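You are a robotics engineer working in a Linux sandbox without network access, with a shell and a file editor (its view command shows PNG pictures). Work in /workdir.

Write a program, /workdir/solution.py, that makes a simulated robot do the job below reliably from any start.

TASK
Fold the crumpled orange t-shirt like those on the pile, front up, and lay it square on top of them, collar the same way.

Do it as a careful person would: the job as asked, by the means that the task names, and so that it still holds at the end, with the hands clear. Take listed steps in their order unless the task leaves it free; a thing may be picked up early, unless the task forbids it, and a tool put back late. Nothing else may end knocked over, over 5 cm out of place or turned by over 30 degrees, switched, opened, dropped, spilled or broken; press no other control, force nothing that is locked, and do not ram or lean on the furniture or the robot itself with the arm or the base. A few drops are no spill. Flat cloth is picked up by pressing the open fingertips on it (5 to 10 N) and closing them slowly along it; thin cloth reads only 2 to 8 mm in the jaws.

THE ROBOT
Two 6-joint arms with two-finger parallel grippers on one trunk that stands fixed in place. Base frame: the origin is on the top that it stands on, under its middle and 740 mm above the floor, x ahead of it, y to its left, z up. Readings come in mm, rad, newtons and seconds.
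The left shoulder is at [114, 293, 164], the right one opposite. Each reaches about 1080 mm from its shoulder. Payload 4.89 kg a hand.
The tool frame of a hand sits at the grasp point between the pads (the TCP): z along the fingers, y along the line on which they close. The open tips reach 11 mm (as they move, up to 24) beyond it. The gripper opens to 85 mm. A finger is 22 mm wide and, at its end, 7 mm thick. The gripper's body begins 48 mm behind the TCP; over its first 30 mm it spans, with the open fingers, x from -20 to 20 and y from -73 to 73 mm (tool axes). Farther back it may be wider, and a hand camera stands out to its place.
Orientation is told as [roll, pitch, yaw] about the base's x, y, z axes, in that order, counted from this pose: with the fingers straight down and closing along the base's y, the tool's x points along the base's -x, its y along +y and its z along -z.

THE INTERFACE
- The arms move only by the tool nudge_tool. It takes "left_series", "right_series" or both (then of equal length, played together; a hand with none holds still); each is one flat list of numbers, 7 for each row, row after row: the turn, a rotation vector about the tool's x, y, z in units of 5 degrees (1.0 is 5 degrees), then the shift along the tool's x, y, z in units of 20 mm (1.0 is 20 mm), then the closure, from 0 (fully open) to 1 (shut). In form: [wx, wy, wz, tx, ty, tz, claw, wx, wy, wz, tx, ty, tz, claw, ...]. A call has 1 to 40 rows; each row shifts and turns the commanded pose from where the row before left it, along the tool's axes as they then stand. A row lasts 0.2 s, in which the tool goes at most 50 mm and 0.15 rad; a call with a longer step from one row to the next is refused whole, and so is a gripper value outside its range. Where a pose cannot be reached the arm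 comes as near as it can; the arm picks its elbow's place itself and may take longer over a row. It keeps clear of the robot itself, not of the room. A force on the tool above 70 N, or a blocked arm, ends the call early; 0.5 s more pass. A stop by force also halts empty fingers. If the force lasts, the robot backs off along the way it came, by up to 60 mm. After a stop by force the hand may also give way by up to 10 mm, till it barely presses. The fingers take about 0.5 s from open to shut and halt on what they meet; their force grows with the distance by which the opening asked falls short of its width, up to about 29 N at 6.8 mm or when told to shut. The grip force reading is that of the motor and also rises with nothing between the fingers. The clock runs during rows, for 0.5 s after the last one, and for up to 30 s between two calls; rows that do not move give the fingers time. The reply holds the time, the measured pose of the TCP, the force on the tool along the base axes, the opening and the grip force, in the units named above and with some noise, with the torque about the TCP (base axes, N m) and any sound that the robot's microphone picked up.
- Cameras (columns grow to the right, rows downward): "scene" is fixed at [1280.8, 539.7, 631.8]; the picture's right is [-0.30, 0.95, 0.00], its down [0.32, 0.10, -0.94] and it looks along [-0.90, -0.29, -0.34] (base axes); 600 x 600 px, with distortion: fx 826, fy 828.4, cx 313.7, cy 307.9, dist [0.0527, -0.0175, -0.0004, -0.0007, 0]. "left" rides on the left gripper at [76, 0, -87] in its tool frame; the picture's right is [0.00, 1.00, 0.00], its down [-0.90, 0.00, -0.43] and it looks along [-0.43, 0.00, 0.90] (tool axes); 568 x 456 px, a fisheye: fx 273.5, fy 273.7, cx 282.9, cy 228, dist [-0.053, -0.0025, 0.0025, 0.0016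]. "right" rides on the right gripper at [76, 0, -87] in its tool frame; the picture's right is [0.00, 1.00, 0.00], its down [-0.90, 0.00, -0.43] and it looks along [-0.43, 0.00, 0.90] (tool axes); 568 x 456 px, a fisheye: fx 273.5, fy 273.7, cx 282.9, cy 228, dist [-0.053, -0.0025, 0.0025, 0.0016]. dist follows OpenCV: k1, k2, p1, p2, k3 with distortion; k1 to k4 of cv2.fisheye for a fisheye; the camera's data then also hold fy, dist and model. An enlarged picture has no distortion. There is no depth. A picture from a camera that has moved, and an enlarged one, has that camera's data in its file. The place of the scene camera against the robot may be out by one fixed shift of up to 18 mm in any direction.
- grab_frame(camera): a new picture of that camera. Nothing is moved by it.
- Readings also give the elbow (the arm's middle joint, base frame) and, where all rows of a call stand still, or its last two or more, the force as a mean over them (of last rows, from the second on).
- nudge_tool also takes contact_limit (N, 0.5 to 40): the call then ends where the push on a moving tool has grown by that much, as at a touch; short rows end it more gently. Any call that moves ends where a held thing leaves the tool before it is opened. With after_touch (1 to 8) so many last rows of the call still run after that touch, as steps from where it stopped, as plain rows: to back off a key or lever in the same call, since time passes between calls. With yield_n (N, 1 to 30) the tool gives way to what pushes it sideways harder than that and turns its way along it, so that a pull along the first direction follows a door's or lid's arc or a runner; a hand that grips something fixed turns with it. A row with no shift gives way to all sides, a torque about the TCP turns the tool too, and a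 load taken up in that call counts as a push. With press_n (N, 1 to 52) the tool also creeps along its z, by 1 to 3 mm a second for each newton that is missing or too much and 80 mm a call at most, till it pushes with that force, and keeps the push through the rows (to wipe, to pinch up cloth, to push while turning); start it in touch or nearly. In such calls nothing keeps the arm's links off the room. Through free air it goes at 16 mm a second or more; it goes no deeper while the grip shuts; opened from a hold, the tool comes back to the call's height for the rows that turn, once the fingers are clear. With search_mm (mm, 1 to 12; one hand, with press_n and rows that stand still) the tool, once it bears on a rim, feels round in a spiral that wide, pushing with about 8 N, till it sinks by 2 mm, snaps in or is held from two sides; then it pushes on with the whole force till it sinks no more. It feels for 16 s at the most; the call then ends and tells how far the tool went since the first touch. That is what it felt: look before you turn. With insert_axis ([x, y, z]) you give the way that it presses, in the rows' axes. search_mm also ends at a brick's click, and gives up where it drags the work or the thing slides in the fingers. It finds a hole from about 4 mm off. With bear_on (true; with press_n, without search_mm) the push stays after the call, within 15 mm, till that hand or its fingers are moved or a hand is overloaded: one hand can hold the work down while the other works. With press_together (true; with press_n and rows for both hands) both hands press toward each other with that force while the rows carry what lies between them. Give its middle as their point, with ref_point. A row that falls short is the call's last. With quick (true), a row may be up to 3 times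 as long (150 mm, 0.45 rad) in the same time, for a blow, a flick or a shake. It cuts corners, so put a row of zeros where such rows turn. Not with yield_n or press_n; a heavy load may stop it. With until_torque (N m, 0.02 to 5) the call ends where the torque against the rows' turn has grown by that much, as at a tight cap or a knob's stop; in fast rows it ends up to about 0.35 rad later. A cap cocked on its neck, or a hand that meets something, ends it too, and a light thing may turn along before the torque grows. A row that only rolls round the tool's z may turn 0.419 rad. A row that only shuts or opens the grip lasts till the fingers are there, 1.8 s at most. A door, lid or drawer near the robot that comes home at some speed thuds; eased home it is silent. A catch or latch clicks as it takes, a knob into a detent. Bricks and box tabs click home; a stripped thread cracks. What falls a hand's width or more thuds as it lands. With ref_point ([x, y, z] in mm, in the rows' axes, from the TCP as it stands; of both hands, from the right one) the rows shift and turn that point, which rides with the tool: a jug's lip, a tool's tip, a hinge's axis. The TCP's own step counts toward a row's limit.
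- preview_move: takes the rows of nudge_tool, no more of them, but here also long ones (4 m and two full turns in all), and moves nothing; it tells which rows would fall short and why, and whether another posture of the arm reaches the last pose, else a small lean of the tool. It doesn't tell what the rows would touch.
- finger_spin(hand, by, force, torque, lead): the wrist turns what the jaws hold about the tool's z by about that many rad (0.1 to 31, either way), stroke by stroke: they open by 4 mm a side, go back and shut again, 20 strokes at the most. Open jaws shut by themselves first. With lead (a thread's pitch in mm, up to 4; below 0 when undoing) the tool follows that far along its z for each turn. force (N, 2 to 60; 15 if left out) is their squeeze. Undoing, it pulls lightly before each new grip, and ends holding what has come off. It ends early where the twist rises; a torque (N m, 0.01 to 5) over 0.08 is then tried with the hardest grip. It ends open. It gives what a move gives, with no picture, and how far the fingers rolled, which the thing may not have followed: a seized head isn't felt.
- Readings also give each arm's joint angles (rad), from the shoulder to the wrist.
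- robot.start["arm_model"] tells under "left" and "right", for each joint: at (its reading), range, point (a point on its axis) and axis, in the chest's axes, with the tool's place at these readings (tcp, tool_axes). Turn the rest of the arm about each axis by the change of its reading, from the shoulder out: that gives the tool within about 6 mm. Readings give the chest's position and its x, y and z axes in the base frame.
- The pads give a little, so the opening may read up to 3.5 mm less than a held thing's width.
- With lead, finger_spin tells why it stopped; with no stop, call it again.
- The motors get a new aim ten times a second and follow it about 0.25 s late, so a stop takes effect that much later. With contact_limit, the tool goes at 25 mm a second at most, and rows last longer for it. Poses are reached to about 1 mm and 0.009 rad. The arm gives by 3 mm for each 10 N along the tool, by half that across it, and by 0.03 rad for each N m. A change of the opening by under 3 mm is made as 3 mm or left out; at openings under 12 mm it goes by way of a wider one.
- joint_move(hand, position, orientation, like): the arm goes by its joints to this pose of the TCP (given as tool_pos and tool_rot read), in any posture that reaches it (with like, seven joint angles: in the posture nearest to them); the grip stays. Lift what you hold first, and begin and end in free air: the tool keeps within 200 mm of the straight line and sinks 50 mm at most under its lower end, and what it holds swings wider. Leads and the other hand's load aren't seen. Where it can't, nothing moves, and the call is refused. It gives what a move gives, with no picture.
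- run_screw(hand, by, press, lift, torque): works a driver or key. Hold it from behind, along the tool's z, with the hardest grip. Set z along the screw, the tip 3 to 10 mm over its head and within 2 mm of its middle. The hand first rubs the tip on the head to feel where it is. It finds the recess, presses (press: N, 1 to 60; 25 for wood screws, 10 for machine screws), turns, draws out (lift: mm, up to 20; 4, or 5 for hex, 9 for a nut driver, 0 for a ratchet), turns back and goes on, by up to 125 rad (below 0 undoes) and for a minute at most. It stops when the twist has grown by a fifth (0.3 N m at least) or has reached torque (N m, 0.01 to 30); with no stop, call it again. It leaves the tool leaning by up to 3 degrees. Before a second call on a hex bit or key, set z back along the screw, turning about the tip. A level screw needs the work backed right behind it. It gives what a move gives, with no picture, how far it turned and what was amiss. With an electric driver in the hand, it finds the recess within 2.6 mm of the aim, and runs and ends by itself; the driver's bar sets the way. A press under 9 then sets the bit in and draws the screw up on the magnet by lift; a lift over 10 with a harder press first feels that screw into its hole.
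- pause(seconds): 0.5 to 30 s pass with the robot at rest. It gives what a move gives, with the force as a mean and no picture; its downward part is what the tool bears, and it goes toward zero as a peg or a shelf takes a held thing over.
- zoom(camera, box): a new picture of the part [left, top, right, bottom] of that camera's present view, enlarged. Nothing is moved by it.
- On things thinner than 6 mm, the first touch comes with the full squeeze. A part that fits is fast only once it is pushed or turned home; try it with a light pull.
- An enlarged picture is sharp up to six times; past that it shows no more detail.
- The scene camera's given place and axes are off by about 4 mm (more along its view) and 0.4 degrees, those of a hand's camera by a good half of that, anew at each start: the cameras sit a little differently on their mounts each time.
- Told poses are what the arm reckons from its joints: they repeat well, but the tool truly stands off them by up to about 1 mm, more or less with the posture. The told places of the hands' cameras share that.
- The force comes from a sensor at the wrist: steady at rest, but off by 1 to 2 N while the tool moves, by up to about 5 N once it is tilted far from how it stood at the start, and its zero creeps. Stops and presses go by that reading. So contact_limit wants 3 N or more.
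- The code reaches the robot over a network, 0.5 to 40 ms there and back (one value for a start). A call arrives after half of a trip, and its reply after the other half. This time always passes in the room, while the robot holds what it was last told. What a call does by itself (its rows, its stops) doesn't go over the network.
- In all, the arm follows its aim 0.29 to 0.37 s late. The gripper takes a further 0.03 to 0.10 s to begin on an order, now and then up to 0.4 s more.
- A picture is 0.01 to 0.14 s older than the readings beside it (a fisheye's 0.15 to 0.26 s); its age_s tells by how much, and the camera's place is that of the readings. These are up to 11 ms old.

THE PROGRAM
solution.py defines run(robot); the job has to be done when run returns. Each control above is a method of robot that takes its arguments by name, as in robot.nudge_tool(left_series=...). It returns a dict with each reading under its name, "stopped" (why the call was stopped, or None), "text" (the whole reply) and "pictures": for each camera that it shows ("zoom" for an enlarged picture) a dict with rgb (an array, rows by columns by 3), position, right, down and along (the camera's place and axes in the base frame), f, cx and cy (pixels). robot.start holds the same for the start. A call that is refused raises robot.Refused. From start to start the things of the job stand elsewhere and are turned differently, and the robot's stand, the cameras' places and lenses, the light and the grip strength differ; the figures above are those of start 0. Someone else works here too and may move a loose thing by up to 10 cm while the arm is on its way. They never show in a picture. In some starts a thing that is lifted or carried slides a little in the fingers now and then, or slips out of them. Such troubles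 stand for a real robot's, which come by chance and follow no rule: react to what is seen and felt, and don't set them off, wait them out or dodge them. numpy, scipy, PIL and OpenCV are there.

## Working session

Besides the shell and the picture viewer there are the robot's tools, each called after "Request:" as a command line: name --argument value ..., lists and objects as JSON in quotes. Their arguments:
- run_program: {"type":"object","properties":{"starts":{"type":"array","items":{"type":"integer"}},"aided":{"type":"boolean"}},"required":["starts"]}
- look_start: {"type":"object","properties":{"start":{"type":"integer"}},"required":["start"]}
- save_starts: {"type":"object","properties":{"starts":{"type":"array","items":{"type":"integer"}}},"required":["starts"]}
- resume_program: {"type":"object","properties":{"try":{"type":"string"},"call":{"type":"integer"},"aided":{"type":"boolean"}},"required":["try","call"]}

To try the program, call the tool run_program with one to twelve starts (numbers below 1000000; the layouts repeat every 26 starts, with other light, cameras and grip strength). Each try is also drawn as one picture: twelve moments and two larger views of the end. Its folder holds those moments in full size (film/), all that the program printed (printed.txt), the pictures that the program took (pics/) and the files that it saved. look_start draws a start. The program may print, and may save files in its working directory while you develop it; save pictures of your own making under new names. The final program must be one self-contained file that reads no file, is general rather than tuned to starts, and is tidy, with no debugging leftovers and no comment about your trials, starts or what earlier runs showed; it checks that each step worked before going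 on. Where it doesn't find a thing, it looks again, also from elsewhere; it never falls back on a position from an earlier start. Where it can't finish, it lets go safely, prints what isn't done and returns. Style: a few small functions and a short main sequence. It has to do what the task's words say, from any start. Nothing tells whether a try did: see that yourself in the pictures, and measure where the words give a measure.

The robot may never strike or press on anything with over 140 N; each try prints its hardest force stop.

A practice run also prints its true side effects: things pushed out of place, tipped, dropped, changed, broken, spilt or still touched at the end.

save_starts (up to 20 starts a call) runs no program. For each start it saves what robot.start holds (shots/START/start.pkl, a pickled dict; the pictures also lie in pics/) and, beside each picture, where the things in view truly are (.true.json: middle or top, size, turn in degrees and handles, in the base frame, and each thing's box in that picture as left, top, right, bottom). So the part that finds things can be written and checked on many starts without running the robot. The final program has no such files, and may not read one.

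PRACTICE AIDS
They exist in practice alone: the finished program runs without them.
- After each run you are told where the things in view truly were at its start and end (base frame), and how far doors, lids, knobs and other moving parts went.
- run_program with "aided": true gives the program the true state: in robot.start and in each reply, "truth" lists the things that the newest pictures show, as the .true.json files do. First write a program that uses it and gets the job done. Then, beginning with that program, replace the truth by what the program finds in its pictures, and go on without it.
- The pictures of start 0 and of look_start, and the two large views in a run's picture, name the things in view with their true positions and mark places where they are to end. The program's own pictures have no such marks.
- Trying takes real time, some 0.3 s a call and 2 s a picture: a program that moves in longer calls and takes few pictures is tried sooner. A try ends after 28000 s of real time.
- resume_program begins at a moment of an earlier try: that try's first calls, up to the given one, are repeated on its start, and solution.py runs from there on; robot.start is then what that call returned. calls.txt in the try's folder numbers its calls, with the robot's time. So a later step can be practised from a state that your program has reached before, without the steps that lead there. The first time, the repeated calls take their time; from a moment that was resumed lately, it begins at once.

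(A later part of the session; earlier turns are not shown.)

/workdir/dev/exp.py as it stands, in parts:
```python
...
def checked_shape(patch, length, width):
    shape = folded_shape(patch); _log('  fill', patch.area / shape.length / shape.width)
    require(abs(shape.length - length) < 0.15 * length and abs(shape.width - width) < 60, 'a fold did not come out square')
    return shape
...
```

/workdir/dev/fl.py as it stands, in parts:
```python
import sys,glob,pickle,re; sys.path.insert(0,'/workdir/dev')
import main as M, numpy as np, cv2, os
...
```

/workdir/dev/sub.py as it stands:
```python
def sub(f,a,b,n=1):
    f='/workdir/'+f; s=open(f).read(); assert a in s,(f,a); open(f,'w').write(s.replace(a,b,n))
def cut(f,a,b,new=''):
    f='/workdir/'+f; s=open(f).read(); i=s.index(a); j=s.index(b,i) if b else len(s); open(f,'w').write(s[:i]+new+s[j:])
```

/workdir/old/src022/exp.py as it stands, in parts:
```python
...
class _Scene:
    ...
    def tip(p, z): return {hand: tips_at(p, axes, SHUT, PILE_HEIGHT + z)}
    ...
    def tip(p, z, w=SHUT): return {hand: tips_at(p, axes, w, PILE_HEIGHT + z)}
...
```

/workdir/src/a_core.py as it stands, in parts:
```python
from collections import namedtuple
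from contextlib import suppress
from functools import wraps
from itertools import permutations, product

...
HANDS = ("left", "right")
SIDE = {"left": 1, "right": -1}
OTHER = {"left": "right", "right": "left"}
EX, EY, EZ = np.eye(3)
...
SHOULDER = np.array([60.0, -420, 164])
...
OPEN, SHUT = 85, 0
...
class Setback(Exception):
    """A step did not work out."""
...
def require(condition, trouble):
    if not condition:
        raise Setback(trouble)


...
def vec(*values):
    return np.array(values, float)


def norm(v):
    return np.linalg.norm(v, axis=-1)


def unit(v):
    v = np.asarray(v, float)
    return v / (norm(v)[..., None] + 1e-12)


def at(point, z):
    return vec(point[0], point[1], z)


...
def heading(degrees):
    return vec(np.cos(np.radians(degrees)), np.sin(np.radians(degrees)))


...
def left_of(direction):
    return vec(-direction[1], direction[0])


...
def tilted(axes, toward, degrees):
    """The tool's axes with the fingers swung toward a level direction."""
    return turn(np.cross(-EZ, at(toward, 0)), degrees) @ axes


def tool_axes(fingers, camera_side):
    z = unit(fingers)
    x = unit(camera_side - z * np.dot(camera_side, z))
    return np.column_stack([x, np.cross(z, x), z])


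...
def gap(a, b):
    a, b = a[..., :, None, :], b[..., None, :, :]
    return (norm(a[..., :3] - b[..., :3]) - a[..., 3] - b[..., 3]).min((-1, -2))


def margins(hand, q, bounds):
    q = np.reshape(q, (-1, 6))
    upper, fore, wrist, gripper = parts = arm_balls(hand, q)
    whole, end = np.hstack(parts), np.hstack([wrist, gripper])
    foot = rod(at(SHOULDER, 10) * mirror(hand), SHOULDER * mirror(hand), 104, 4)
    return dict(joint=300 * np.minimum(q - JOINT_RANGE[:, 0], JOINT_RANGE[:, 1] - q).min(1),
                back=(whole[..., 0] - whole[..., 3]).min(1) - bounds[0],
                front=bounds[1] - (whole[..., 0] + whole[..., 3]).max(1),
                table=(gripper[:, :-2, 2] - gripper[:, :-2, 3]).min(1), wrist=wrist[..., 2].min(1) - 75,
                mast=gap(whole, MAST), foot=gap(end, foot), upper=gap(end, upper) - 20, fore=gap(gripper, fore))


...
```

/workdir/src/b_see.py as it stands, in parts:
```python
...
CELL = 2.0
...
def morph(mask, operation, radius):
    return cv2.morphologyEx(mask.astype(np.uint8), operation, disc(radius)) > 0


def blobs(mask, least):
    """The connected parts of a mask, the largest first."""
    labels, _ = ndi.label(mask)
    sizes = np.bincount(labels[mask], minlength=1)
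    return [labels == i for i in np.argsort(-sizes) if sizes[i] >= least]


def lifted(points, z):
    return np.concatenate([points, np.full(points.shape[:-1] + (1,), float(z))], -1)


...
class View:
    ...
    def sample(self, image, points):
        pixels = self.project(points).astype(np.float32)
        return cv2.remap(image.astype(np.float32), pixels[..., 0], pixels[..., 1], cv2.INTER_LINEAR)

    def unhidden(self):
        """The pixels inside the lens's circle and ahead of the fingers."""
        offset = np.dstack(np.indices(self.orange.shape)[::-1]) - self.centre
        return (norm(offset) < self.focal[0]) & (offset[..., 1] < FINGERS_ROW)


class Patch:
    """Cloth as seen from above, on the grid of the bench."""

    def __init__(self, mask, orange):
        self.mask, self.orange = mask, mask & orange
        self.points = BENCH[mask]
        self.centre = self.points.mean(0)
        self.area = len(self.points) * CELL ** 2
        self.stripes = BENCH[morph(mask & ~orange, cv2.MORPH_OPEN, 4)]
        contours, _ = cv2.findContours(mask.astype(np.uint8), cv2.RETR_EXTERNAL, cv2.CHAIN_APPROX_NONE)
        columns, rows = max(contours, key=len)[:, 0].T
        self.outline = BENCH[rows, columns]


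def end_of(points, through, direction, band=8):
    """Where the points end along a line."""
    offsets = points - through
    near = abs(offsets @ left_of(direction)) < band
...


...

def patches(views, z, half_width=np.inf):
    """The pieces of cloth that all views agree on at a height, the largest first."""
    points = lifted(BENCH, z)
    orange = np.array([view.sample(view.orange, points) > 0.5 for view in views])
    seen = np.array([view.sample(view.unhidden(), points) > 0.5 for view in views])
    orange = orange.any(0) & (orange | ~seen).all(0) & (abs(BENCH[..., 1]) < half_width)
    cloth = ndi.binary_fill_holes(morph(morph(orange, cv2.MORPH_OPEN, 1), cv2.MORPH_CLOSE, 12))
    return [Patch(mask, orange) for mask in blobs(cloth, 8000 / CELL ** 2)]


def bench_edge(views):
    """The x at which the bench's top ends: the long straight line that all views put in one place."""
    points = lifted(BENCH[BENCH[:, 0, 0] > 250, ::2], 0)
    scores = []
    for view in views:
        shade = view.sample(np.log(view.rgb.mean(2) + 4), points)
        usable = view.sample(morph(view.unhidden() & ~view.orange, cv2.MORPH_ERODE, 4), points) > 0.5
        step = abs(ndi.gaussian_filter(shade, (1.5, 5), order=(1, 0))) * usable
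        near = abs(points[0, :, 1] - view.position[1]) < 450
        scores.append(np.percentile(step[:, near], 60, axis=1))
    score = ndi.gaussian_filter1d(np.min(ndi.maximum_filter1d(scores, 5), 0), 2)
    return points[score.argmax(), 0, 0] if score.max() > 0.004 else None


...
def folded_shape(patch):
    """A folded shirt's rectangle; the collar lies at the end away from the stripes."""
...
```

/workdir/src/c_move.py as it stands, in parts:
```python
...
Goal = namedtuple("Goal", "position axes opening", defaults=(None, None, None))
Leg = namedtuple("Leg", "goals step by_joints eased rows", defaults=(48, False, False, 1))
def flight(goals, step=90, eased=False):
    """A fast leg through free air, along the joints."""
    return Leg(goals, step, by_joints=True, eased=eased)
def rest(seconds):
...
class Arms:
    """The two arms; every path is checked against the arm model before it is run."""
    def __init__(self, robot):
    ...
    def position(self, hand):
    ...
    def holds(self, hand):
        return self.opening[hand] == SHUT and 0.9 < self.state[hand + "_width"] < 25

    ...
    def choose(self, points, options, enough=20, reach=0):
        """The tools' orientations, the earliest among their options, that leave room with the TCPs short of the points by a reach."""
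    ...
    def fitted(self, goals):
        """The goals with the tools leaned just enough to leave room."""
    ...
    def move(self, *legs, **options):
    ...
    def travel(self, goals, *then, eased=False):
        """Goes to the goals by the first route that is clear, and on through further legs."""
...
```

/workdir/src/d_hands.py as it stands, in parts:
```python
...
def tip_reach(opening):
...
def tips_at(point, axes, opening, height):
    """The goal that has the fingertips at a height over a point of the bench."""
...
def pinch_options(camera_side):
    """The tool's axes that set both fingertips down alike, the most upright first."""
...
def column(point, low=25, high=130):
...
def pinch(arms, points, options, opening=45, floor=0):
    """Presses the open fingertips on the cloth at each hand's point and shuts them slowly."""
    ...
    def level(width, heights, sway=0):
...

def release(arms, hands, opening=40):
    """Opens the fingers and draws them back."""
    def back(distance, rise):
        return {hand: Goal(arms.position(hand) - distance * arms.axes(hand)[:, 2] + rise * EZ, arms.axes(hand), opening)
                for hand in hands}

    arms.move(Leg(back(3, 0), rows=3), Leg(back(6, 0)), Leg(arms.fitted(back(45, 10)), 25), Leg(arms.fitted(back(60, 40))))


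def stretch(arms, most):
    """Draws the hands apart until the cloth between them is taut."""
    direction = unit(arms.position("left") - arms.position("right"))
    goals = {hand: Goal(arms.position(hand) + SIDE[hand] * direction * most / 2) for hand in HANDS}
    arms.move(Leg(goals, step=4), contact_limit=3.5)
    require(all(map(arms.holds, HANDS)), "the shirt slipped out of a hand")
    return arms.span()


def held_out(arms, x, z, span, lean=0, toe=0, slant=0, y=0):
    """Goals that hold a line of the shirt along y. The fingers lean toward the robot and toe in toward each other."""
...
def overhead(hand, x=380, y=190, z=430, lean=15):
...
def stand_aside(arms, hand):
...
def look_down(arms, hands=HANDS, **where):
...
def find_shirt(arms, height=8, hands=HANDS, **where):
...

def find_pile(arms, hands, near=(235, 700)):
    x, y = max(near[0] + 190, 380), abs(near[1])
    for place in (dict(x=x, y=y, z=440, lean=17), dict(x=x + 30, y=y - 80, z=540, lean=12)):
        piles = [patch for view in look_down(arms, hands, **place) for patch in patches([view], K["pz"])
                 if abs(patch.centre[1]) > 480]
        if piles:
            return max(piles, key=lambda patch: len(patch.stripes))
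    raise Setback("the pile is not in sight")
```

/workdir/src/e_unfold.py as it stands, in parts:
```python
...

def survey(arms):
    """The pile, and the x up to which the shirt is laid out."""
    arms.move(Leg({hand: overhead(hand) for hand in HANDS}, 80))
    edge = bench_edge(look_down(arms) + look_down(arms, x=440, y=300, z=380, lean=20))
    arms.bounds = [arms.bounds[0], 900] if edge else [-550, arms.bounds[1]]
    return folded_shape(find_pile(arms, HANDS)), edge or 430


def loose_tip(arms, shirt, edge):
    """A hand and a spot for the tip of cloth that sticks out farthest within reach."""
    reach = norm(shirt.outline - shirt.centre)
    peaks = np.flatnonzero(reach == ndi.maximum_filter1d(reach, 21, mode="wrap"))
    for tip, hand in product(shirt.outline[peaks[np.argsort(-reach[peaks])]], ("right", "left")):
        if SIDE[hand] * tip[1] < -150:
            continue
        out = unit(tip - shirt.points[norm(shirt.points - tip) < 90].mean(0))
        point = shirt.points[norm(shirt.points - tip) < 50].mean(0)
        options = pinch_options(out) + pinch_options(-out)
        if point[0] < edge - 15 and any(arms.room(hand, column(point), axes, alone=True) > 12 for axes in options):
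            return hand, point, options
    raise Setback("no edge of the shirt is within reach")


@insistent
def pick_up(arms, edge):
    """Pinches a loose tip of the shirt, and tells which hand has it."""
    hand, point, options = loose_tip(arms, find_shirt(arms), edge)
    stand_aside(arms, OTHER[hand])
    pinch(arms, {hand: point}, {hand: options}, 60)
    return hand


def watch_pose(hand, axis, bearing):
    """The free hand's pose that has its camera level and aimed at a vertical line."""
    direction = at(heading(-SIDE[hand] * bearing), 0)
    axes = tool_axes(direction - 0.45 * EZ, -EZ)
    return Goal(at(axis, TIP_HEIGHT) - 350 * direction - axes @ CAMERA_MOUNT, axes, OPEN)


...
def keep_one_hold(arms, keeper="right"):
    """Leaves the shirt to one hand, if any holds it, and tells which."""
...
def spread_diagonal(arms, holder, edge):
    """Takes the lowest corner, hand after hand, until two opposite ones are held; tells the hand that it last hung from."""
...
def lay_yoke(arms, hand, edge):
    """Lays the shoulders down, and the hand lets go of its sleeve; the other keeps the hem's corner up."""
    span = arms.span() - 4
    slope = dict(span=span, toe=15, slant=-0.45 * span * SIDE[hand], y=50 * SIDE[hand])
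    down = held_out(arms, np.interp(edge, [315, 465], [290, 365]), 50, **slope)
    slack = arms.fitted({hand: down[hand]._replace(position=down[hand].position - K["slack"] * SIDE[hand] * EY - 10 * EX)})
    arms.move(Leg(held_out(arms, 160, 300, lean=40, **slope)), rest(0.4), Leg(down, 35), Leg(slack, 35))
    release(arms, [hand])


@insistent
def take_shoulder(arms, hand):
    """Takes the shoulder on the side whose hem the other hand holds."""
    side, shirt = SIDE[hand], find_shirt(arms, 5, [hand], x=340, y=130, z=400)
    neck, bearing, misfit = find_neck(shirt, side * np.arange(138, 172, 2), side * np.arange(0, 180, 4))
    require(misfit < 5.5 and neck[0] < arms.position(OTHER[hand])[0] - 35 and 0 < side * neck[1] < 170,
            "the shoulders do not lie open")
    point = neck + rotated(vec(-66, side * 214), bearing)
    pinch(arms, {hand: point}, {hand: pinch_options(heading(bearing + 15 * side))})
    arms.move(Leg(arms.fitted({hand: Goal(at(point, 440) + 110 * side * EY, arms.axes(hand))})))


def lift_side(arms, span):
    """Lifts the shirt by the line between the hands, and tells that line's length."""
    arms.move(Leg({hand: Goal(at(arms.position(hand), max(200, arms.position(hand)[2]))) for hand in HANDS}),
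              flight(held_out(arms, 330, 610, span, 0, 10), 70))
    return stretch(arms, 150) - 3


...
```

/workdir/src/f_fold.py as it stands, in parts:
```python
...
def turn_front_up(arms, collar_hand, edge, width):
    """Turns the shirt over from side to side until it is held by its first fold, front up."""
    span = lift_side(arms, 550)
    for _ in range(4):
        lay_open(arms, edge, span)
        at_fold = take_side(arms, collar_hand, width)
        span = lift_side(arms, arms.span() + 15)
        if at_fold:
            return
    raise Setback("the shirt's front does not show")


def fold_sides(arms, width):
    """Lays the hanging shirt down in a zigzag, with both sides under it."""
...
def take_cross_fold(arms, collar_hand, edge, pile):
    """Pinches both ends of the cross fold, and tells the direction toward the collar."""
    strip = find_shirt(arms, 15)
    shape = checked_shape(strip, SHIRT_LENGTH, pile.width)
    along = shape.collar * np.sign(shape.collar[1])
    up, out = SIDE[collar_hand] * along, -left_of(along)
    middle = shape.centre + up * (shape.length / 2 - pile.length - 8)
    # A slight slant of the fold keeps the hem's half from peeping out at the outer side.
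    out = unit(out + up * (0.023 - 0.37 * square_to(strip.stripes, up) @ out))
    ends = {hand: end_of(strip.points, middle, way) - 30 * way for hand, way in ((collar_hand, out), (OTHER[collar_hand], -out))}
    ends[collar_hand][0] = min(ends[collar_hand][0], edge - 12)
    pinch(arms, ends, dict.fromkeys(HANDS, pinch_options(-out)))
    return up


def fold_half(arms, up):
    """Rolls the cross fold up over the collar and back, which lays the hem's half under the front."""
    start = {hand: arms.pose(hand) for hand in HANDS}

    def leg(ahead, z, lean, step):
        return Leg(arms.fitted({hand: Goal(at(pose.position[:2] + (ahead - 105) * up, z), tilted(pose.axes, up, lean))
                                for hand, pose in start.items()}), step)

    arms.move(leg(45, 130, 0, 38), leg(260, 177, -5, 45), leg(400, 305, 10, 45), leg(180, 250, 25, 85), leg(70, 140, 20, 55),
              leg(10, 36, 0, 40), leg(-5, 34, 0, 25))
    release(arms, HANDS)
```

View /workdir/view/a.png

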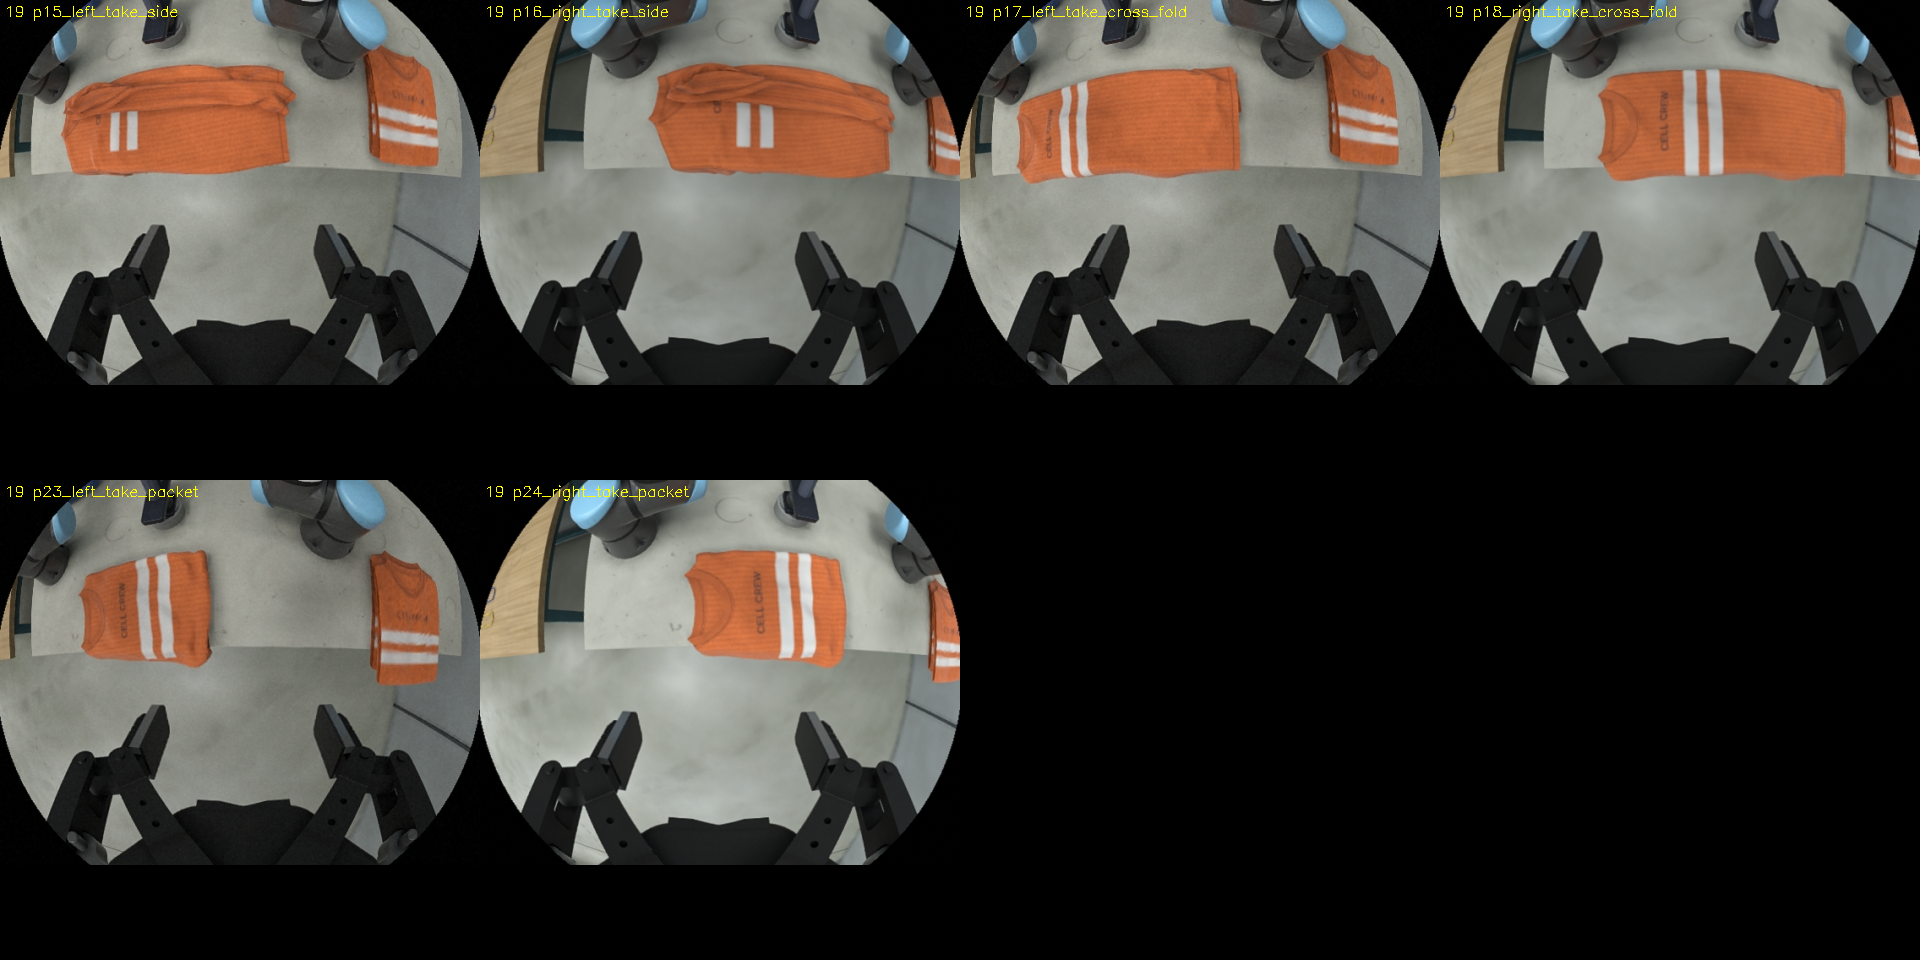

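```bash
cd /workdir && sed -n '/== take_side/,/== draw_pile/p' runs/023_start19/log.txt | cut -c1-200; sed -n '1,/== draw_pile/p' runs/023_start9/log.txt | cut -c1-170
```

```text
== take_side
  #54 mv8 t=97.5 r=1926 L[381 189 430] F[-0.1 -0.3 -0.4] w84.8 R[ 381 -189  429] F[ 0.5 -0.2  0. ] w85.1 
  #55 p15 left [[353, 307, 2], [189, 319, 7], [143, -224, 15], [393, -199, -152], [171, -336, 2]] 66.0
  #56 p16 right
  fold_line -> {'right': ([ 313.6, -293. ]), 'left': ([307.3, 279. ])}
  #57 mv9 t=100.2 r=1936 L[308 279  26] F[0.  0.  0.1] w45.1 R[ 313 -292   26] F[ 0.2 -0.1  1.1] w44.8 
  #58 mv6 t=102.0 r=1963 L[308 279  27] F[-0.1  0.5  4. ] w5.3 R[ 314 -292   27] F[ 0.2 -0.5  2.9] w5.3 
  take_side -> True
  #59 mv11 t=105.1 r=2026 L[331 291 608] F[-0.1 -0.3 -1.3] w4.8 R[ 332 -293  609] F[ 0.5  0.1 -0.5] w3.1 
  #60 mv19 t=107.9 r=2062 L[331 327 608] F[ 0.2 -3.8 -1.3] w4.8 R[ 332 -329  608] F[ 0.7  3.1 -0.2] w3.1 stopped in row 11 (right hand): the force on the tool changed by as much as was asked; the
  stretch -> 655.6
== fold_sides
  #61 mv26 t=113.8 r=2176 L[402 327  33] F[-1.5 -5.3  0.8] w3.6 R[ 403 -325   33] F[ 0.3  2.5 -0.1] w3.1 
  #62 mv7 t=116.0 r=2210 L[441 327 118] F[-0.8 -2.4  0.7] w40.0 R[ 442 -326  119] F[ 0.2  0.2 -0.4] w39.5 
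== take_cross_fold
  #63 mv8 t=118.2 r=2229 L[381 190 431] F[ 0.7 -1.6  0.3] w84.8 R[ 380 -188  430] F[ 0.2 -0.2 -0.4] w84.8 
  #64 p17 left [[355, 275, -105], [223, 287, 2], [345, -231, 1], [224, -202, 5], [264, -366, 2]] 33.0
  #65 p18 right
  folded_shape -> Rectangle(centre=([259.7, -41.1]), collar=([-0., 1.]), length=644.1, width=261.0)
  fill 0.9052175889891355
  #66 mv10 t=121.1 r=2244 L[168  -3  29] F[-0.5 -1.   2.2] w45.1 R[354  -4  29] F[0.7 0.  0.6] w45.1 
  #67 mv6 t=122.9 r=2281 L[170  -4  29] F[-1.  -0.8  6.6] w5.3 R[356  -4  29] F[-1.4  0.7  6.2] w5.3 
  take_cross_fold -> [ 0. -1.]
== fold_half
  #68 mv25 t=128.7 r=2462 L[168 106  34] F[-0.1 -3.5  6.6] w4.8 R[355 106  34] F[-0.2 -1.5  3.9] w4.5 
  #69 mv7 t=130.7 r=2489 L[188 107 128] F[ 0.1 -0.9 -0.5] w39.5 R[385 105 125] F[ 0.4  0.2 -0.2] w39.5 
  #70 mv8 t=132.9 r=2496 L[382 188 430] F[-0.3 -1.   0.2] w84.8 R[ 381 -191  429] F[0.4 0.4 0. ] w85.1 
  #71 p19 left [[349, -106, -136], [246, -165, 5], [353, -122, 8], [236, -92, 14], [271, -247, 2]] 38.0
  #72 p20 right
  #73 mv8 t=135.1 r=2502 L[382 674 440] F[ 0.  -1.1 -0.4] w84.8 
  #74 p21 left [[349, -106, -136], [246, -165, 5], [353, -122, 8], [236, -92, 14], [271, -247, 2]] 38.0
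  folded_shape -> Rectangle(centre=([167.2, 674.8]), collar=([-1., -0.]), length=351.4, width=280.2)
== draw_pile_near
variant {'over': 35, 'slack': 40, 'pz': 30, 'bite': 4, 'open': 50, 'flop': 16, 'lift': 20}
== survey
  #1 mv5 t=1.7 r=2 L[379 190 430] F[ 0.4 -0.3 -0.3] w85.1 R[ 380 -190  430] F[-0.1  0.2 -1.2] w85.1 
  #2 mv3 t=3.0 r=4 L[380 189 430] F[ 0.4 -0.4 -0.7] w85.1 R[ 380 -190  430] F[ 0.4 -0.1 -1.5] w85.1 
  #3 p00 left [[299, 74, 2], [386, 113, 2], [267, 153, 1], [326, -44, 1], [260, 101, 3]] 125.0
  #4 p01 right
  #5 mv4 t=4.6 r=9 L[440 300 379] F[ 0.7 -0.6  0.1] w85.1 R[ 441 -300  380] F[-0.5  0.4 -0.8] w85.1 
  #6 p02 left [[299, 74, 2], [386, 113, 2], [267, 153, 1], [326, -44, 1], [260, 101, 3]] 125.0
  #7 p03 right
  bench_edge -> 464.0
  #8 mv7 t=7.0 r=17 L[424 700 440] F[ 0.3 -0.4 -0.4] w85.1 R[ 423 -700  439] F[-0.1  0.4 -0.9] w85.1 
  #9 p04 left [[299, 74, 2], [386, 113, 2], [267, 153, 1], [326, -44, 1], [260, 101, 3]] 125.0
  #10 p05 right
  folded_shape -> Rectangle(centre=([265.4, 671.9]), collar=([-1., -0.]), length=353.6, width=278.3)
  survey -> (Rectangle(centre=([265.4, 671.9]), collar=([-1., -0.]), length=353.6, width=278.3), (464.0))
== pick_up
  #11 mv9 t=9.9 r=28 L[380 190 432] F[ 0.5 -0.2  0.1] w85.1 R[ 380 -190  428] F[ 0.3  0.  -0.9] w85.1 
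  #12 p06 left [[299, 74, 2], [386, 113, 2], [267, 153, 1], [326, -44, 1], [260, 101, 3]] 125.0
  #13 p07 right
  #14 mv4 t=11.8 r=36 L[449 500 420] F[-0.2 -0.1 -0.2] w85.1 
  #15 mv11 t=14.7 r=52 R[312 -50  23] F[-0.3  0.5  0.1] w60.5 
  #16 mv6 t=17.2 r=109 R[311 -49  25] F[ 0.3 -0.2  0.2] w6.7 
  pick_up -> right
== spread_diagonal
  #17 mv4 t=18.8 r=157 R[310 -49 180] F[ 0.5  0.2 -1. ] w6.7 
  #18 mv30 t=25.5 r=338 L[463  29 334] F[-1.5 -0.5 -1.2] w85.1 R[ 322 -165 1020] F[-0.3 -0.1  2.7] w4.5 
  #19 mv2 t=26.6 r=359 L[463  28 333] F[-1.3 -0.5 -1.5] w85.1 
  #20 p08 left [[414, -109, 501], [233, -195, 268], [342, -174, 337], [344, -168, 1030], [394, -136, 655]] 1047.0
  #21 mv3 t=27.9 r=389 L[355  72 334] F[-2.2 -0.6 -1.4] w85.1 
  #22 p09 left [[408, -91, 502], [253, -212, 266], [352, -170, 337], [344, -168, 1029], [392, -125, 655]] 1047.0
  lowest_corner -> [ 279.5 -165.3 295.6]
  #23 mv10 t=30.8 r=439 L[220 -74 259] F[-3.7 -0.1 -1. ] w85.1 
  #24 p10 left [[413, -97, 502], [251, -206, 266], [352, -171, 337], [344, -168, 1030], [394, -128, 656]] 1047.0
  lowest_corner -> [ 272.1 -174. 295.6]
  #25 mv5 t=32.6 r=469 L[ 273 -174  295] F[-4.   0.2 -1.5] w85.1 
  #26 mv3 t=33.9 r=489 L[ 272 -174  305] F[-3.9  0.2 -1.5] w2.5 
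  #27 mv14 t=37.4 r=593 L[301 364 620] F[-0.7 -1.9 -1.3] w2.5 R[ 300 -362  620] F[ 0.5  0.7 -1.6] w4.5 
  #28 mv14 t=40.3 r=638 L[301 400 620] F[-0.3 -4.3 -0.8] w2.5 R[ 300 -400  620] F[-0.2  3.8 -1.8] w4.5 stopped in row 12 (right hand): the force on the tool changed by as
  stretch -> 799.9
  spread_diagonal -> right
== lay_yoke
  #29 mv22 t=45.5 r=741 L[364 305 408] F[-1.  -1.4 -1.6] w2.5 R[ 351 -366   50] F[-0.3  0.1 -0.5] w3.9 
  #30 mv7 t=47.6 r=782 R[ 352 -381  148] F[ 0.4 -0.3 -0.5] w40.3 
== take_shoulder
  #31 mv8 t=49.9 r=815 R[ 340 -130  400] F[-0.2 -0.5 -1.5] w85.1 
  #32 p11 right
  find_neck -> (([238., -70.]), np.int64(-148), (2.0))
  #33 mv10 t=52.8 r=863 R[181 148  27] F[0.2 0.1 0.3] w45.1 
  #34 mv6 t=54.7 r=908 R[181 147  26] F[-0.5 -0.1  2.6] w3.1 
  #35 mv9 t=57.2 r=983 R[180  37 438] F[ 0.2  0.1 -1.4] w3.1 
  #36 mv9 t=59.8 r=1048 L[330 275 610] F[-0.4 -0.2 -1. ] w2.5 R[ 332 -274  612] F[ 0.1  0.7 -1.1] w3.1 
  #37 mv19 t=62.8 r=1105 L[330 314 610] F[-0.5 -3.5 -0.5] w2.5 R[ 332 -314  612] F[ 0.1  2.7 -1. ] w3.1 stopped in row 13 (left hand): the force on the tool changed by as
  stretch -> 628.2
== lay_open
  #38 mv26 t=68.8 r=1254 L[198 302  66] F[ 0.7 -3.  -0.2] w2.5 R[ 204 -300   65] F[-1.8  2.2 -1. ] w3.1 
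  #39 mv7 t=71.0 r=1301 L[246 287 139] F[ 1.2 -1.1 -0.4] w40.3 R[ 250 -284  138] F[-1.1  0.2 -1.7] w40.0 
== take_side
  #40 mv8 t=73.3 r=1309 L[382 189 429] F[ 0.2 -0.3 -0.7] w85.1 R[ 382 -190  429] F[-0.2  0.  -0.8] w85.1 
  #41 p12 left [[433, 303, 16], [179, 309, 15], [108, -217, 1], [504, -188, -128], [259, -348, 2]] 47.0
  #42 p13 right
  fold_line -> {'right': ([ 397.7, -299. ]), 'left': ([357.3, 279.2])}
  #43 mv10 t=76.4 r=1325 L[358 279  26] F[-0.1  0.4  0.3] w45.1 R[ 396 -298   27] F[-0.4  0.1  0.3] w44.8 
  #44 mv6 t=78.3 r=1373 L[358 279  27] F[-1.4  1.7  6.1] w5.3 R[ 398 -299   26] F[-1.7 -0.4  6. ] w6.7 
  take_side -> True
  #45 mv11 t=81.3 r=1465 L[330 299 608] F[-0.5 -0.3 -1. ] w3.1 R[ 332 -297  608] F[ 0.3  0.8 -1.4] w3.6 
  #46 mv19 t=83.6 r=1504 L[331 322 607] F[-0.3 -3.6 -0.7] w3.1 R[ 333 -321  608] F[ 0.2  3.3 -1.3] w3.6 stopped in row 9 (left hand): the force on the tool changed by as 
  stretch -> 643.5
== fold_sides
  #47 mv26 t=89.6 r=1647 L[400 322  33] F[ 0.1 -4.7 -0.2] w2.5 R[ 400 -320   32] F[-1.7  3.  -2.3] w3.6 
  #48 mv7 t=91.8 r=1677 L[439 323 119] F[ 0.5 -0.6 -0.4] w40.0 R[ 438 -320  119] F[-0.9  0.3 -2.2] w40.0 
== take_cross_fold
  #49 mv8 t=94.1 r=1680 L[380 190 430] F[ 0.3 -0.5 -0.2] w85.1 R[ 380 -189  430] F[ 0.   0.1 -0.7] w85.1 
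  #50 p14 left [[334, 333, 2], [220, 313, 2], [325, -207, 1], [207, -200, 6], [277, -330, 2]] 28.0
  #51 p15 right
  folded_shape -> Rectangle(centre=([265.7, -1.4]), collar=([-0., 1.]), length=667.8, width=271.7)
  fill 0.9241313184085378
  #52 mv10 t=97.2 r=1698 L[168  26  29] F[0.2 0.2 3.2] w45.1 R[371  28  29] F[-0.1  0.7  0.1] w44.8 
  #53 mv6 t=99.1 r=1739 L[169  24  30] F[-0.1 -0.2  6.7] w4.5 R[373  28  29] F[-2.3 -0.8  7.4] w3.9 
  take_cross_fold -> [ 0. -1.]
== fold_half
  #54 mv25 t=104.9 r=1877 L[169 135  33] F[ 0.7 -2.1  4.1] w4.8 R[371 138  34] F[-0.8 -2.3  6. ] w4.5 
  #55 mv7 t=107.2 r=1916 L[189 135 129] F[ 0.3 -0.6 -0.5] w40.0 R[392 138 128] F[-0.4 -0.1 -1.8] w40.0 
  #56 mv8 t=109.5 r=1919 L[382 190 429] F[ 0.1 -0.8 -0.9] w85.1 R[ 380 -190  429] F[ 0.  0. -1.] w85.1 
  #57 p16 left [[343, -125, 4], [205, -105, 18], [314, -99, 9], [221, -90, 21], [281, -208, 2]] 41.0
  #58 p17 right
  #59 mv9 t=112.1 r=1925 L[453 673 440] F[ 0.5 -0.7 -0.1] w85.1 
  #60 p18 left [[343, -125, 4], [205, -105, 18], [314, -99, 9], [221, -90, 21], [281, -208, 2]] 41.0
  folded_shape -> Rectangle(centre=([266.8, 673.1]), collar=([-1., -0.]), length=351.3, width=279.0)
== draw_pile_near
```

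```bash
cd /workdir && cat > src/g_stack.py <<'E'
# ---------------------------------------------------------------- stacking

PILE_HEIGHT = 39
STRIPES_MIDDLE, STRIPES_DEPTH = 260, 87
REACH = 1082
K = dict(flap=85, brink=28, bite=10, flop=20, lift=22, roll=305)
PLEAT = 84
PULL_SPAN = 232


def sides_of(shape, pile):
    """For each hand, the direction toward the side of the folded shirt that it carries."""
    return {hand: side * np.sign(pile.collar[0]) * left_of(shape.collar) for hand, side in SIDE.items()}


def pile_hand(pile):
    return "left" if pile.centre[1] > 0 else "right"


def stretched_options(pile, tilts, toes):
    """The tool's axes for the arm that reaches across to the pile."""
    ways = [heading(SIDE[pile_hand(pile)] * (90 + toe)) for toe in toes]
    return [tilted(tool_axes(-EZ, at(way, 0)), way, tilt) for way in ways for tilt in tilts]


def within_reach(pile, place, ahead):
    """The nearest place for the pile where both hands reach a line that far from its middle toward its collar."""
    offset, y = ahead * pile.collar[0], abs(place[1])
    farthest = SHOULDER[0] + np.sqrt(max(0, REACH ** 2 - (y - PULL_SPAN / 2 - SHOULDER[1]) ** 2))
    return vec(np.clip(place[0] + offset, max(170, y - 528), farthest) - offset, place[1])


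def push_pile(arms, bench, place):
    """Slides the pile along its length to a place, with the backs of the open fingers."""
    pile, hand, across = bench.pile, pile_hand(bench.pile), left_of(bench.pile.collar)
    ahead, aside = [pile.collar, across] @ (place - pile.centre)
    if abs(ahead) < 15:
        return
    way = np.sign(ahead) * pile.collar
    course = way + np.clip(aside / abs(ahead), -0.14, 0.14) * across
    touch = pile.centre - (pile.length / 2 + 12) * course
    start, end = touch - 45 * way, touch + abs(ahead) * course
    axes = arms.choose({hand: column(start) + column(end)}, {hand: pinch_options(-way) + pinch_options(way)})[hand]

    def tips(point, height):
        return {hand: tips_at(point, axes, OPEN, height)}

    arms.travel(tips(start, 160), Leg(tips(start, 60)), Leg(tips(start, 8), 26), Leg(tips(end, 8), 18),
                Leg(tips(end - 15 * way, 12)), Leg(tips(end - 15 * way, 150)))
    bench.pile = pile._replace(centre=pile.centre + abs(ahead) * course)


def draw_pile_near(arms, bench):
    """Slides the pile to where both hands reach its collar."""
    pile = bench.pile = locate_pile(arms, bench.pile)
    place = vec(pile.centre[0], np.clip(pile.centre[1], -708, 708))
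    for ahead in (K["flop"] - pile.length / 2, pile.length / 2 - K["brink"]):
        place = within_reach(pile, place, ahead)
    place[0] = min(place[0] + 4, bench.edge - 40)
    push_pile(arms, bench, place)
    bench.pile = locate_pile(arms, bench.pile)
    require(abs(bench.pile.centre[0] - place[0]) < 25, "the pile did not slide")


@insistent
def take_packet(arms, pile):
    """Pinches all layers at both sides of the chest; tells the folded shirt's rectangle and how far each side goes on below the stripes."""
    packet = find_shirt(arms, 10)
    shape = checked_shape(packet, pile.length + 5, pile.width + 5)
    middle = shape.centre + (shape.length / 2 - K["flap"] - PLEAT / 2) * shape.collar
    sides, points, tails = sides_of(shape, pile), {}, {}
    for hand, side in sides.items():
        points[hand] = end_of(packet.points, middle, side) - (38 - 5 * side[0]) * side
        line = shape.centre + 110 * side
        stripes = packet.stripes[abs((packet.stripes - line) @ side) < 20].mean(0)
        tails[hand] = (stripes - end_of(packet.points, line, -shape.collar)) @ shape.collar - STRIPES_DEPTH / 2
    pinch(arms, points, dict.fromkeys(HANDS, pinch_options(sides[pile_hand(pile)])), PLEAT, 5)
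    return shape, tails


def carried(arms, pile, middle, z, collar, span, pitch=0):
    """Goals that hold the folded shirt level. The fingers lean toward its collar, and toe in where an arm has to stretch."""
    sides, near = sides_of(pile._replace(collar=collar), pile), pile_hand(pile)
    tips = {hand: at(middle + side * span / 2, z) for hand, side in sides.items()}
    upright = tool_axes(-EZ, at(sides[near], 0))
    options = dict.fromkeys(HANDS, [tilted(upright, collar, pitch + more) for more in (0, 15, -15, 30)] + pinch_options(sides[near]))
    options[OTHER[near]] = options[near] + stretched_options(pile, [70], range(-10, 61, 2))
    axes = arms.choose(tips, options, 14, tip_reach(SHUT))
    return {hand: Goal(tips[hand] - tip_reach(SHUT) * axes[hand][:, 2], axes[hand]) for hand in HANDS}


def let_go_over_pile(arms, pile):
    """Lets go, and brings the arm that reached across back to its own side."""
    film(arms, pile)
    release(arms, HANDS, 60, 20, 40)
    hand = OTHER[pile_hand(pile)]
    arms.travel({hand: overhead(hand, x=450, y=0)})


def lay_on_pile(arms, shape, pile):
    """Carries the hanging shirt over the pile and lays it down with its collar hanging over the pile's."""
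    tips = [(arms.position(hand) + tip_reach(SHUT) * arms.axes(hand)[:, 2])[:2] for hand in HANDS]
    grip, span, drop = np.mean(tips, 0), norm(tips[0] - tips[1]) - 3, shape.length - K["flap"] - PLEAT
    brink = pile.length / 2 - K["brink"]
    last = within_reach(pile, pile.centre, brink) + brink * pile.collar
    last += 5 * left_of(shape.collar)[0] * left_of(pile.collar) + 6 * sides_of(pile, pile)[pile_hand(pile)]

    def over_pile(short, z, step):
        return flight(carried(arms, pile, last - short * pile.collar, PILE_HEIGHT + z, pile.collar, span, 40 - short / 4), step)

    arms.move(Leg(carried(arms, pile, grip - 35 * shape.collar, 115, shape.collar, span), 35),
              Leg(carried(arms, pile, grip - 110 * shape.collar, drop + 70, shape.collar, span), 45),
              Leg(carried(arms, pile, vec(370, 0.15 * last[1]), drop + 100, unit(shape.collar + pile.collar), span), 50),
              Leg(carried(arms, pile, vec(440, 0.45 * last[1]), drop + 100, pile.collar, span), 60),
              flight(carried(arms, pile, vec(420, 0.8 * last[1]), drop + 100, pile.collar, span), 60),
              over_pile(160, drop + 35, 35), rest(0.6))
    require(all(map(arms.holds, HANDS)), "the shirt slipped out of a hand")
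    arms.move(over_pile(110, drop - 35, 35), over_pile(55, 115, 35), over_pile(20, 100, 30), over_pile(0, 88, 25), over_pile(0, 42, 25))
    let_go_over_pile(arms, pile)


def pile_under(top, pile):
    """The pile's rectangle, told from the end of it that still shows."""
    back, across = -pile.collar, left_of(pile.collar)
    inside = end_of(top.points, pile.centre, back, 60) - 35 * back
    middle = (end_of(top.points, inside, across) + end_of(top.points, inside, -across)) / 2
    left, right = (end_of(top.points, middle + offset * across, back) for offset in (100, -100))
    collar = left_of(unit(right - left))
    found = pile._replace(centre=(left + right) / 2 + pile.length / 2 * collar, collar=collar)
    require(norm(found.centre - pile.centre) < 35 and collar @ pile.collar > 0.98, "the pile's end does not show")
    return found


@insistent
def pull_straight(arms, bench, tails):
    """Draws the cross fold to the pile's end, which brings the collar up and takes out the pleat that the shirt was carried by."""
    top = look_at_pile(arms, bench.pile, PILE_HEIGHT + 6)
    pile = bench.pile = pile_under(top, bench.pile)
    near, sides, back = pile_hand(pile), sides_of(pile, pile), -pile.collar
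    stripes = top.stripes[(top.stripes - pile.centre) @ back < 12]
    require(len(stripes) > 1000, "the shirt's stripes do not show on the pile")
    middle = pile.centre + np.percentile((stripes - pile.centre) @ sides[near], [2, 98]).mean() * sides[near]
    starts = {hand: end_of(stripes, middle + PULL_SPAN / 2 * side, back) + (tails[hand] - K["bite"]) * back for hand, side in sides.items()}
    ends = {hand: pile.centre + PULL_SPAN / 2 * side + (pile.length / 2 - K["flop"]) * back for hand, side in sides.items()}
    options = {near: pinch_options(-sides[near]), OTHER[near]: stretched_options(pile, (50, 60, 70), sorted(range(-9, 61, 3), key=abs))}
    pinch(arms, starts, options, 50, PILE_HEIGHT + 4)
    options[near] += [tilted(axes, -EX, lean) for axes in options[near] for lean in (20, 40, 55)]

    def leg(part, height, step):
        points = {hand: at(starts[hand] + part * (ends[hand] - starts[hand]), PILE_HEIGHT + height) for hand in HANDS}
        alike = {hand: sorted(options[hand], key=lambda axes: -np.sum(axes * arms.axes(hand))) for hand in HANDS}
        axes = arms.choose(points, alike, 10, tip_reach(SHUT))
        return Leg({hand: tips_at(points[hand], axes[hand], SHUT, points[hand][2]) for hand in HANDS}, step)

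    arms.move(leg(0.15, K["lift"], 20), leg(0.5, K["lift"], 20), leg(0.88, K["lift"], 20), leg(1, 10, 12))
    let_go_over_pile(arms, pile)


def check_stack(arms, pile):
    """Makes sure that the shirt's outline and stripes lie where the pile's do."""
    top = look_at_pile(arms, pile, PILE_HEIGHT + 10)
    frame = np.column_stack([pile.collar, left_of(pile.collar)])
    overhang = (abs((top.outline - pile.centre) @ frame) - vec(pile.length, pile.width) / 2).max(0)
    stripes = (top.stripes - pile.centre) @ frame
    require(len(stripes) > 2000, "the shirt's stripes do not show on the pile")
    corners = vec(pile.length / 2 - STRIPES_MIDDLE, 0) + np.outer([-0.5, 0.5], [STRIPES_DEPTH, pile.width])
    misfit = np.percentile(stripes, [0.5, 99.5], axis=0) - corners
    return overhang, misfit


def film(arms, pile):
    pass


def stack(arms, bench):
    draw_pile_near(arms, bench)
    shape, tails = take_packet(arms, bench.pile)
    lay_on_pile(arms, shape, bench.pile)
    push_pile(arms, bench, within_reach(bench.pile, within_reach(bench.pile, bench.home, 30), K["flop"] - bench.pile.length / 2))
    pull_straight(arms, bench, tails)
    check_stack(arms, bench.pile)


# ---------------------------------------------------------------- the job

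def fold_and_stack(arms, bench):
    hand = spread_diagonal(arms, keep_one_hold(arms) or pick_up(arms, bench), bench.edge)
    lay_yoke(arms, hand, bench.edge)
    take_shoulder(arms, hand)
    turn_front_up(arms, hand, bench.edge, bench.pile.width)
    fold_sides(arms, bench.pile.width + 3)
    fold_half(arms, take_cross_fold(arms, hand, bench.edge, bench.pile))
    stack(arms, bench)


def run(robot):
    arms = Arms(robot)
    bench = survey(arms)
    for attempt in range(K.get("attempts", 3)):
        try:
            fold_and_stack(arms, bench)
            break
        except Setback as trouble:
            print("Starting again:", trouble)
            if arms.state["time"] > K.get("late", 90):
                return
    push_pile(arms, bench, bench.home)
    finish(arms, bench)
E
python - <<'E'
import sys; sys.path.insert(0,'/workdir/dev')
from sub import *
sub('src/a_core.py','from contextlib import suppress\n','from contextlib import suppress\nfrom dataclasses import dataclass\n')
sub('src/a_core.py','upper=gap(end, upper) - 20','upper=gap(end, upper) - 28')
s=open('/workdir/src/b_see.py').read().replace('BENCH','GRID'); open('/workdir/src/b_see.py','w').write(s)
cut('src/b_see.py','def patches(','def bench_edge','''def patches(views, z, half_width=np.inf):
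    """The pieces of cloth that all views agree on at a height, the largest first."""
    points = lifted(GRID, z)
    seen = np.array([view.sample(view.unhidden(), points) > 0.5 for view in views])
    orange = [morph(view.sample(view.orange, points) > 0.5, cv2.MORPH_OPEN, 1) for view in views]
    cloth = [ndi.binary_fill_holes(morph(mask, cv2.MORPH_CLOSE, 12)) for mask in orange]

    def agreed(masks):
        return np.any(masks, 0) & (masks | ~seen).all(0) & (abs(GRID[..., 1]) < half_width)

    return [Patch(mask, agreed(orange), seen.any(0)) for mask in blobs(agreed(cloth), 8000 / CELL ** 2)]


''')
sub('src/b_see.py','''    def __init__(self, mask, orange):
        self.mask, self.orange = mask, mask & orange
''','''    def __init__(self, mask, orange, seen):
        self.orange = mask & orange
        self.whole = seen[mask].all()
''')
cut('src/d_hands.py','def find_pile(',None,'''def find_pile(arms, hands, near, height):
    x, y = max(near[0] + 140, 340), abs(near[1])
    for place in (dict(x=x, y=y, z=440, lean=15), dict(x=x + 70, y=y - 60, z=520, lean=12)):
        piles = [patch for view in look_down(arms, hands, **place) for patch in patches([view], height)
                 if abs(patch.centre[1]) > 480 and patch.whole]
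        if piles:
            return max(piles, key=lambda patch: len(patch.stripes))
    raise Setback("the pile is not in sight")


def look_at_pile(arms, pile, height):
    return find_pile(arms, [pile_hand(pile)], pile.centre, height)


def locate_pile(arms, pile):
    return folded_shape(look_at_pile(arms, pile, PILE_HEIGHT - 6))


''')
cut('src/d_hands.py','def release(','def stretch','''def release(arms, hands, opening=40, retreat=45, rise=10):
    """Opens the fingers and draws them back."""
    def back(distance, height):
        return {hand: Goal(arms.position(hand) - distance * arms.axes(hand)[:, 2] + height * EZ, arms.axes(hand), opening)
                for hand in hands}

    arms.move(Leg(back(3, 0), rows=3), Leg(back(6, 0)), Leg(arms.fitted(back(retreat, rise)), 25),
              Leg(arms.fitted(back(60, rise + 30))))


''')
sub('src/c_move.py','0.9 < self.state[hand + "_width"] < 25','0.9 < self.state[hand + "_width"] < 32')
cut('src/e_unfold.py','def survey(','def loose_tip','''@dataclass
class Bench:
    """The x up to which the shirt is laid out, the pile as it lies now, and where the pile belongs."""
    edge: float
    pile: Rectangle
    home: np.ndarray


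def survey(arms):
    arms.move(Leg({hand: overhead(hand) for hand in HANDS}, 80))
    edge = bench_edge(look_down(arms) + look_down(arms, x=440, y=300, z=380, lean=20))
    arms.bounds = [arms.bounds[0], 900] if edge else [-550, arms.bounds[1]]
    pile = folded_shape(find_pile(arms, HANDS, vec(280, 700), PILE_HEIGHT - 6))
    return Bench(edge or 430, pile, pile.centre)


''')
cut('src/e_unfold.py','def pick_up(','def watch_pose','''def pick_up(arms, bench):
    """Pinches a loose tip of the shirt, or its chest if it lies on the pile, and tells which hand has it."""
    try:
        hand, point, options = loose_tip(arms, find_shirt(arms), bench.edge)
        floor = 0
    except Setback:
        hand, point = pile_hand(bench.pile), look_at_pile(arms, bench.pile, PILE_HEIGHT).centre + 70 * bench.pile.collar
        options, floor = pinch_options(vec(-1, 0)), PILE_HEIGHT + 6
    stand_aside(arms, OTHER[hand])
    pinch(arms, {hand: point}, {hand: options}, 60, floor)
    return hand


''')
sub('src/e_unfold.py','if SIDE[hand] * tip[1] < -150:','if not -150 < SIDE[hand] * tip[1] < 490:')
cut('src/e_unfold.py','    down = held_out(arms, np.interp(edge, [315, 465]','    release(arms, [hand])\n\n\n@insistent\ndef take_shoulder','''    x = np.interp(edge, [315, 465], [290, 365])
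    down = held_out(arms, x, 50, **slope)
    slack = arms.fitted({hand: down[hand]._replace(position=down[hand].position - 55 * SIDE[hand] * EY - 10 * EX)})
    arms.move(Leg(held_out(arms, 160, 300, lean=40, **slope)), rest(0.4), Leg(held_out(arms, (320 + x) / 3, 217, lean=34, **slope), 37),
              Leg(down, 37), Leg(slack, 35))
''')
sub('src/e_unfold.py','misfit < 5.5','misfit < 6.5')
sub('src/f_fold.py','span = lift_side(arms, 550)\n','span = lift_side(arms, 490)\n')
sub('src/e_unfold.py','return stretch(arms, 150) - 3','return stretch(arms, max(710 - span, 80)) - 3')
sub('src/f_fold.py','(shape.length / 2 - pile.length - 8)','(shape.length / 2 - pile.length + 4)')
sub('src/f_fold.py','leg(400, 305, 10, 45), leg(180, 250, 25, 85)','leg(400, K["roll"], 10, 45), leg(180, K["roll"] - 55, 25, 85)')
E
grep -n "\.mask" src/*.py dev/exp.py dev/hooks.py dev/fl.py
```

```text
(no output)
```

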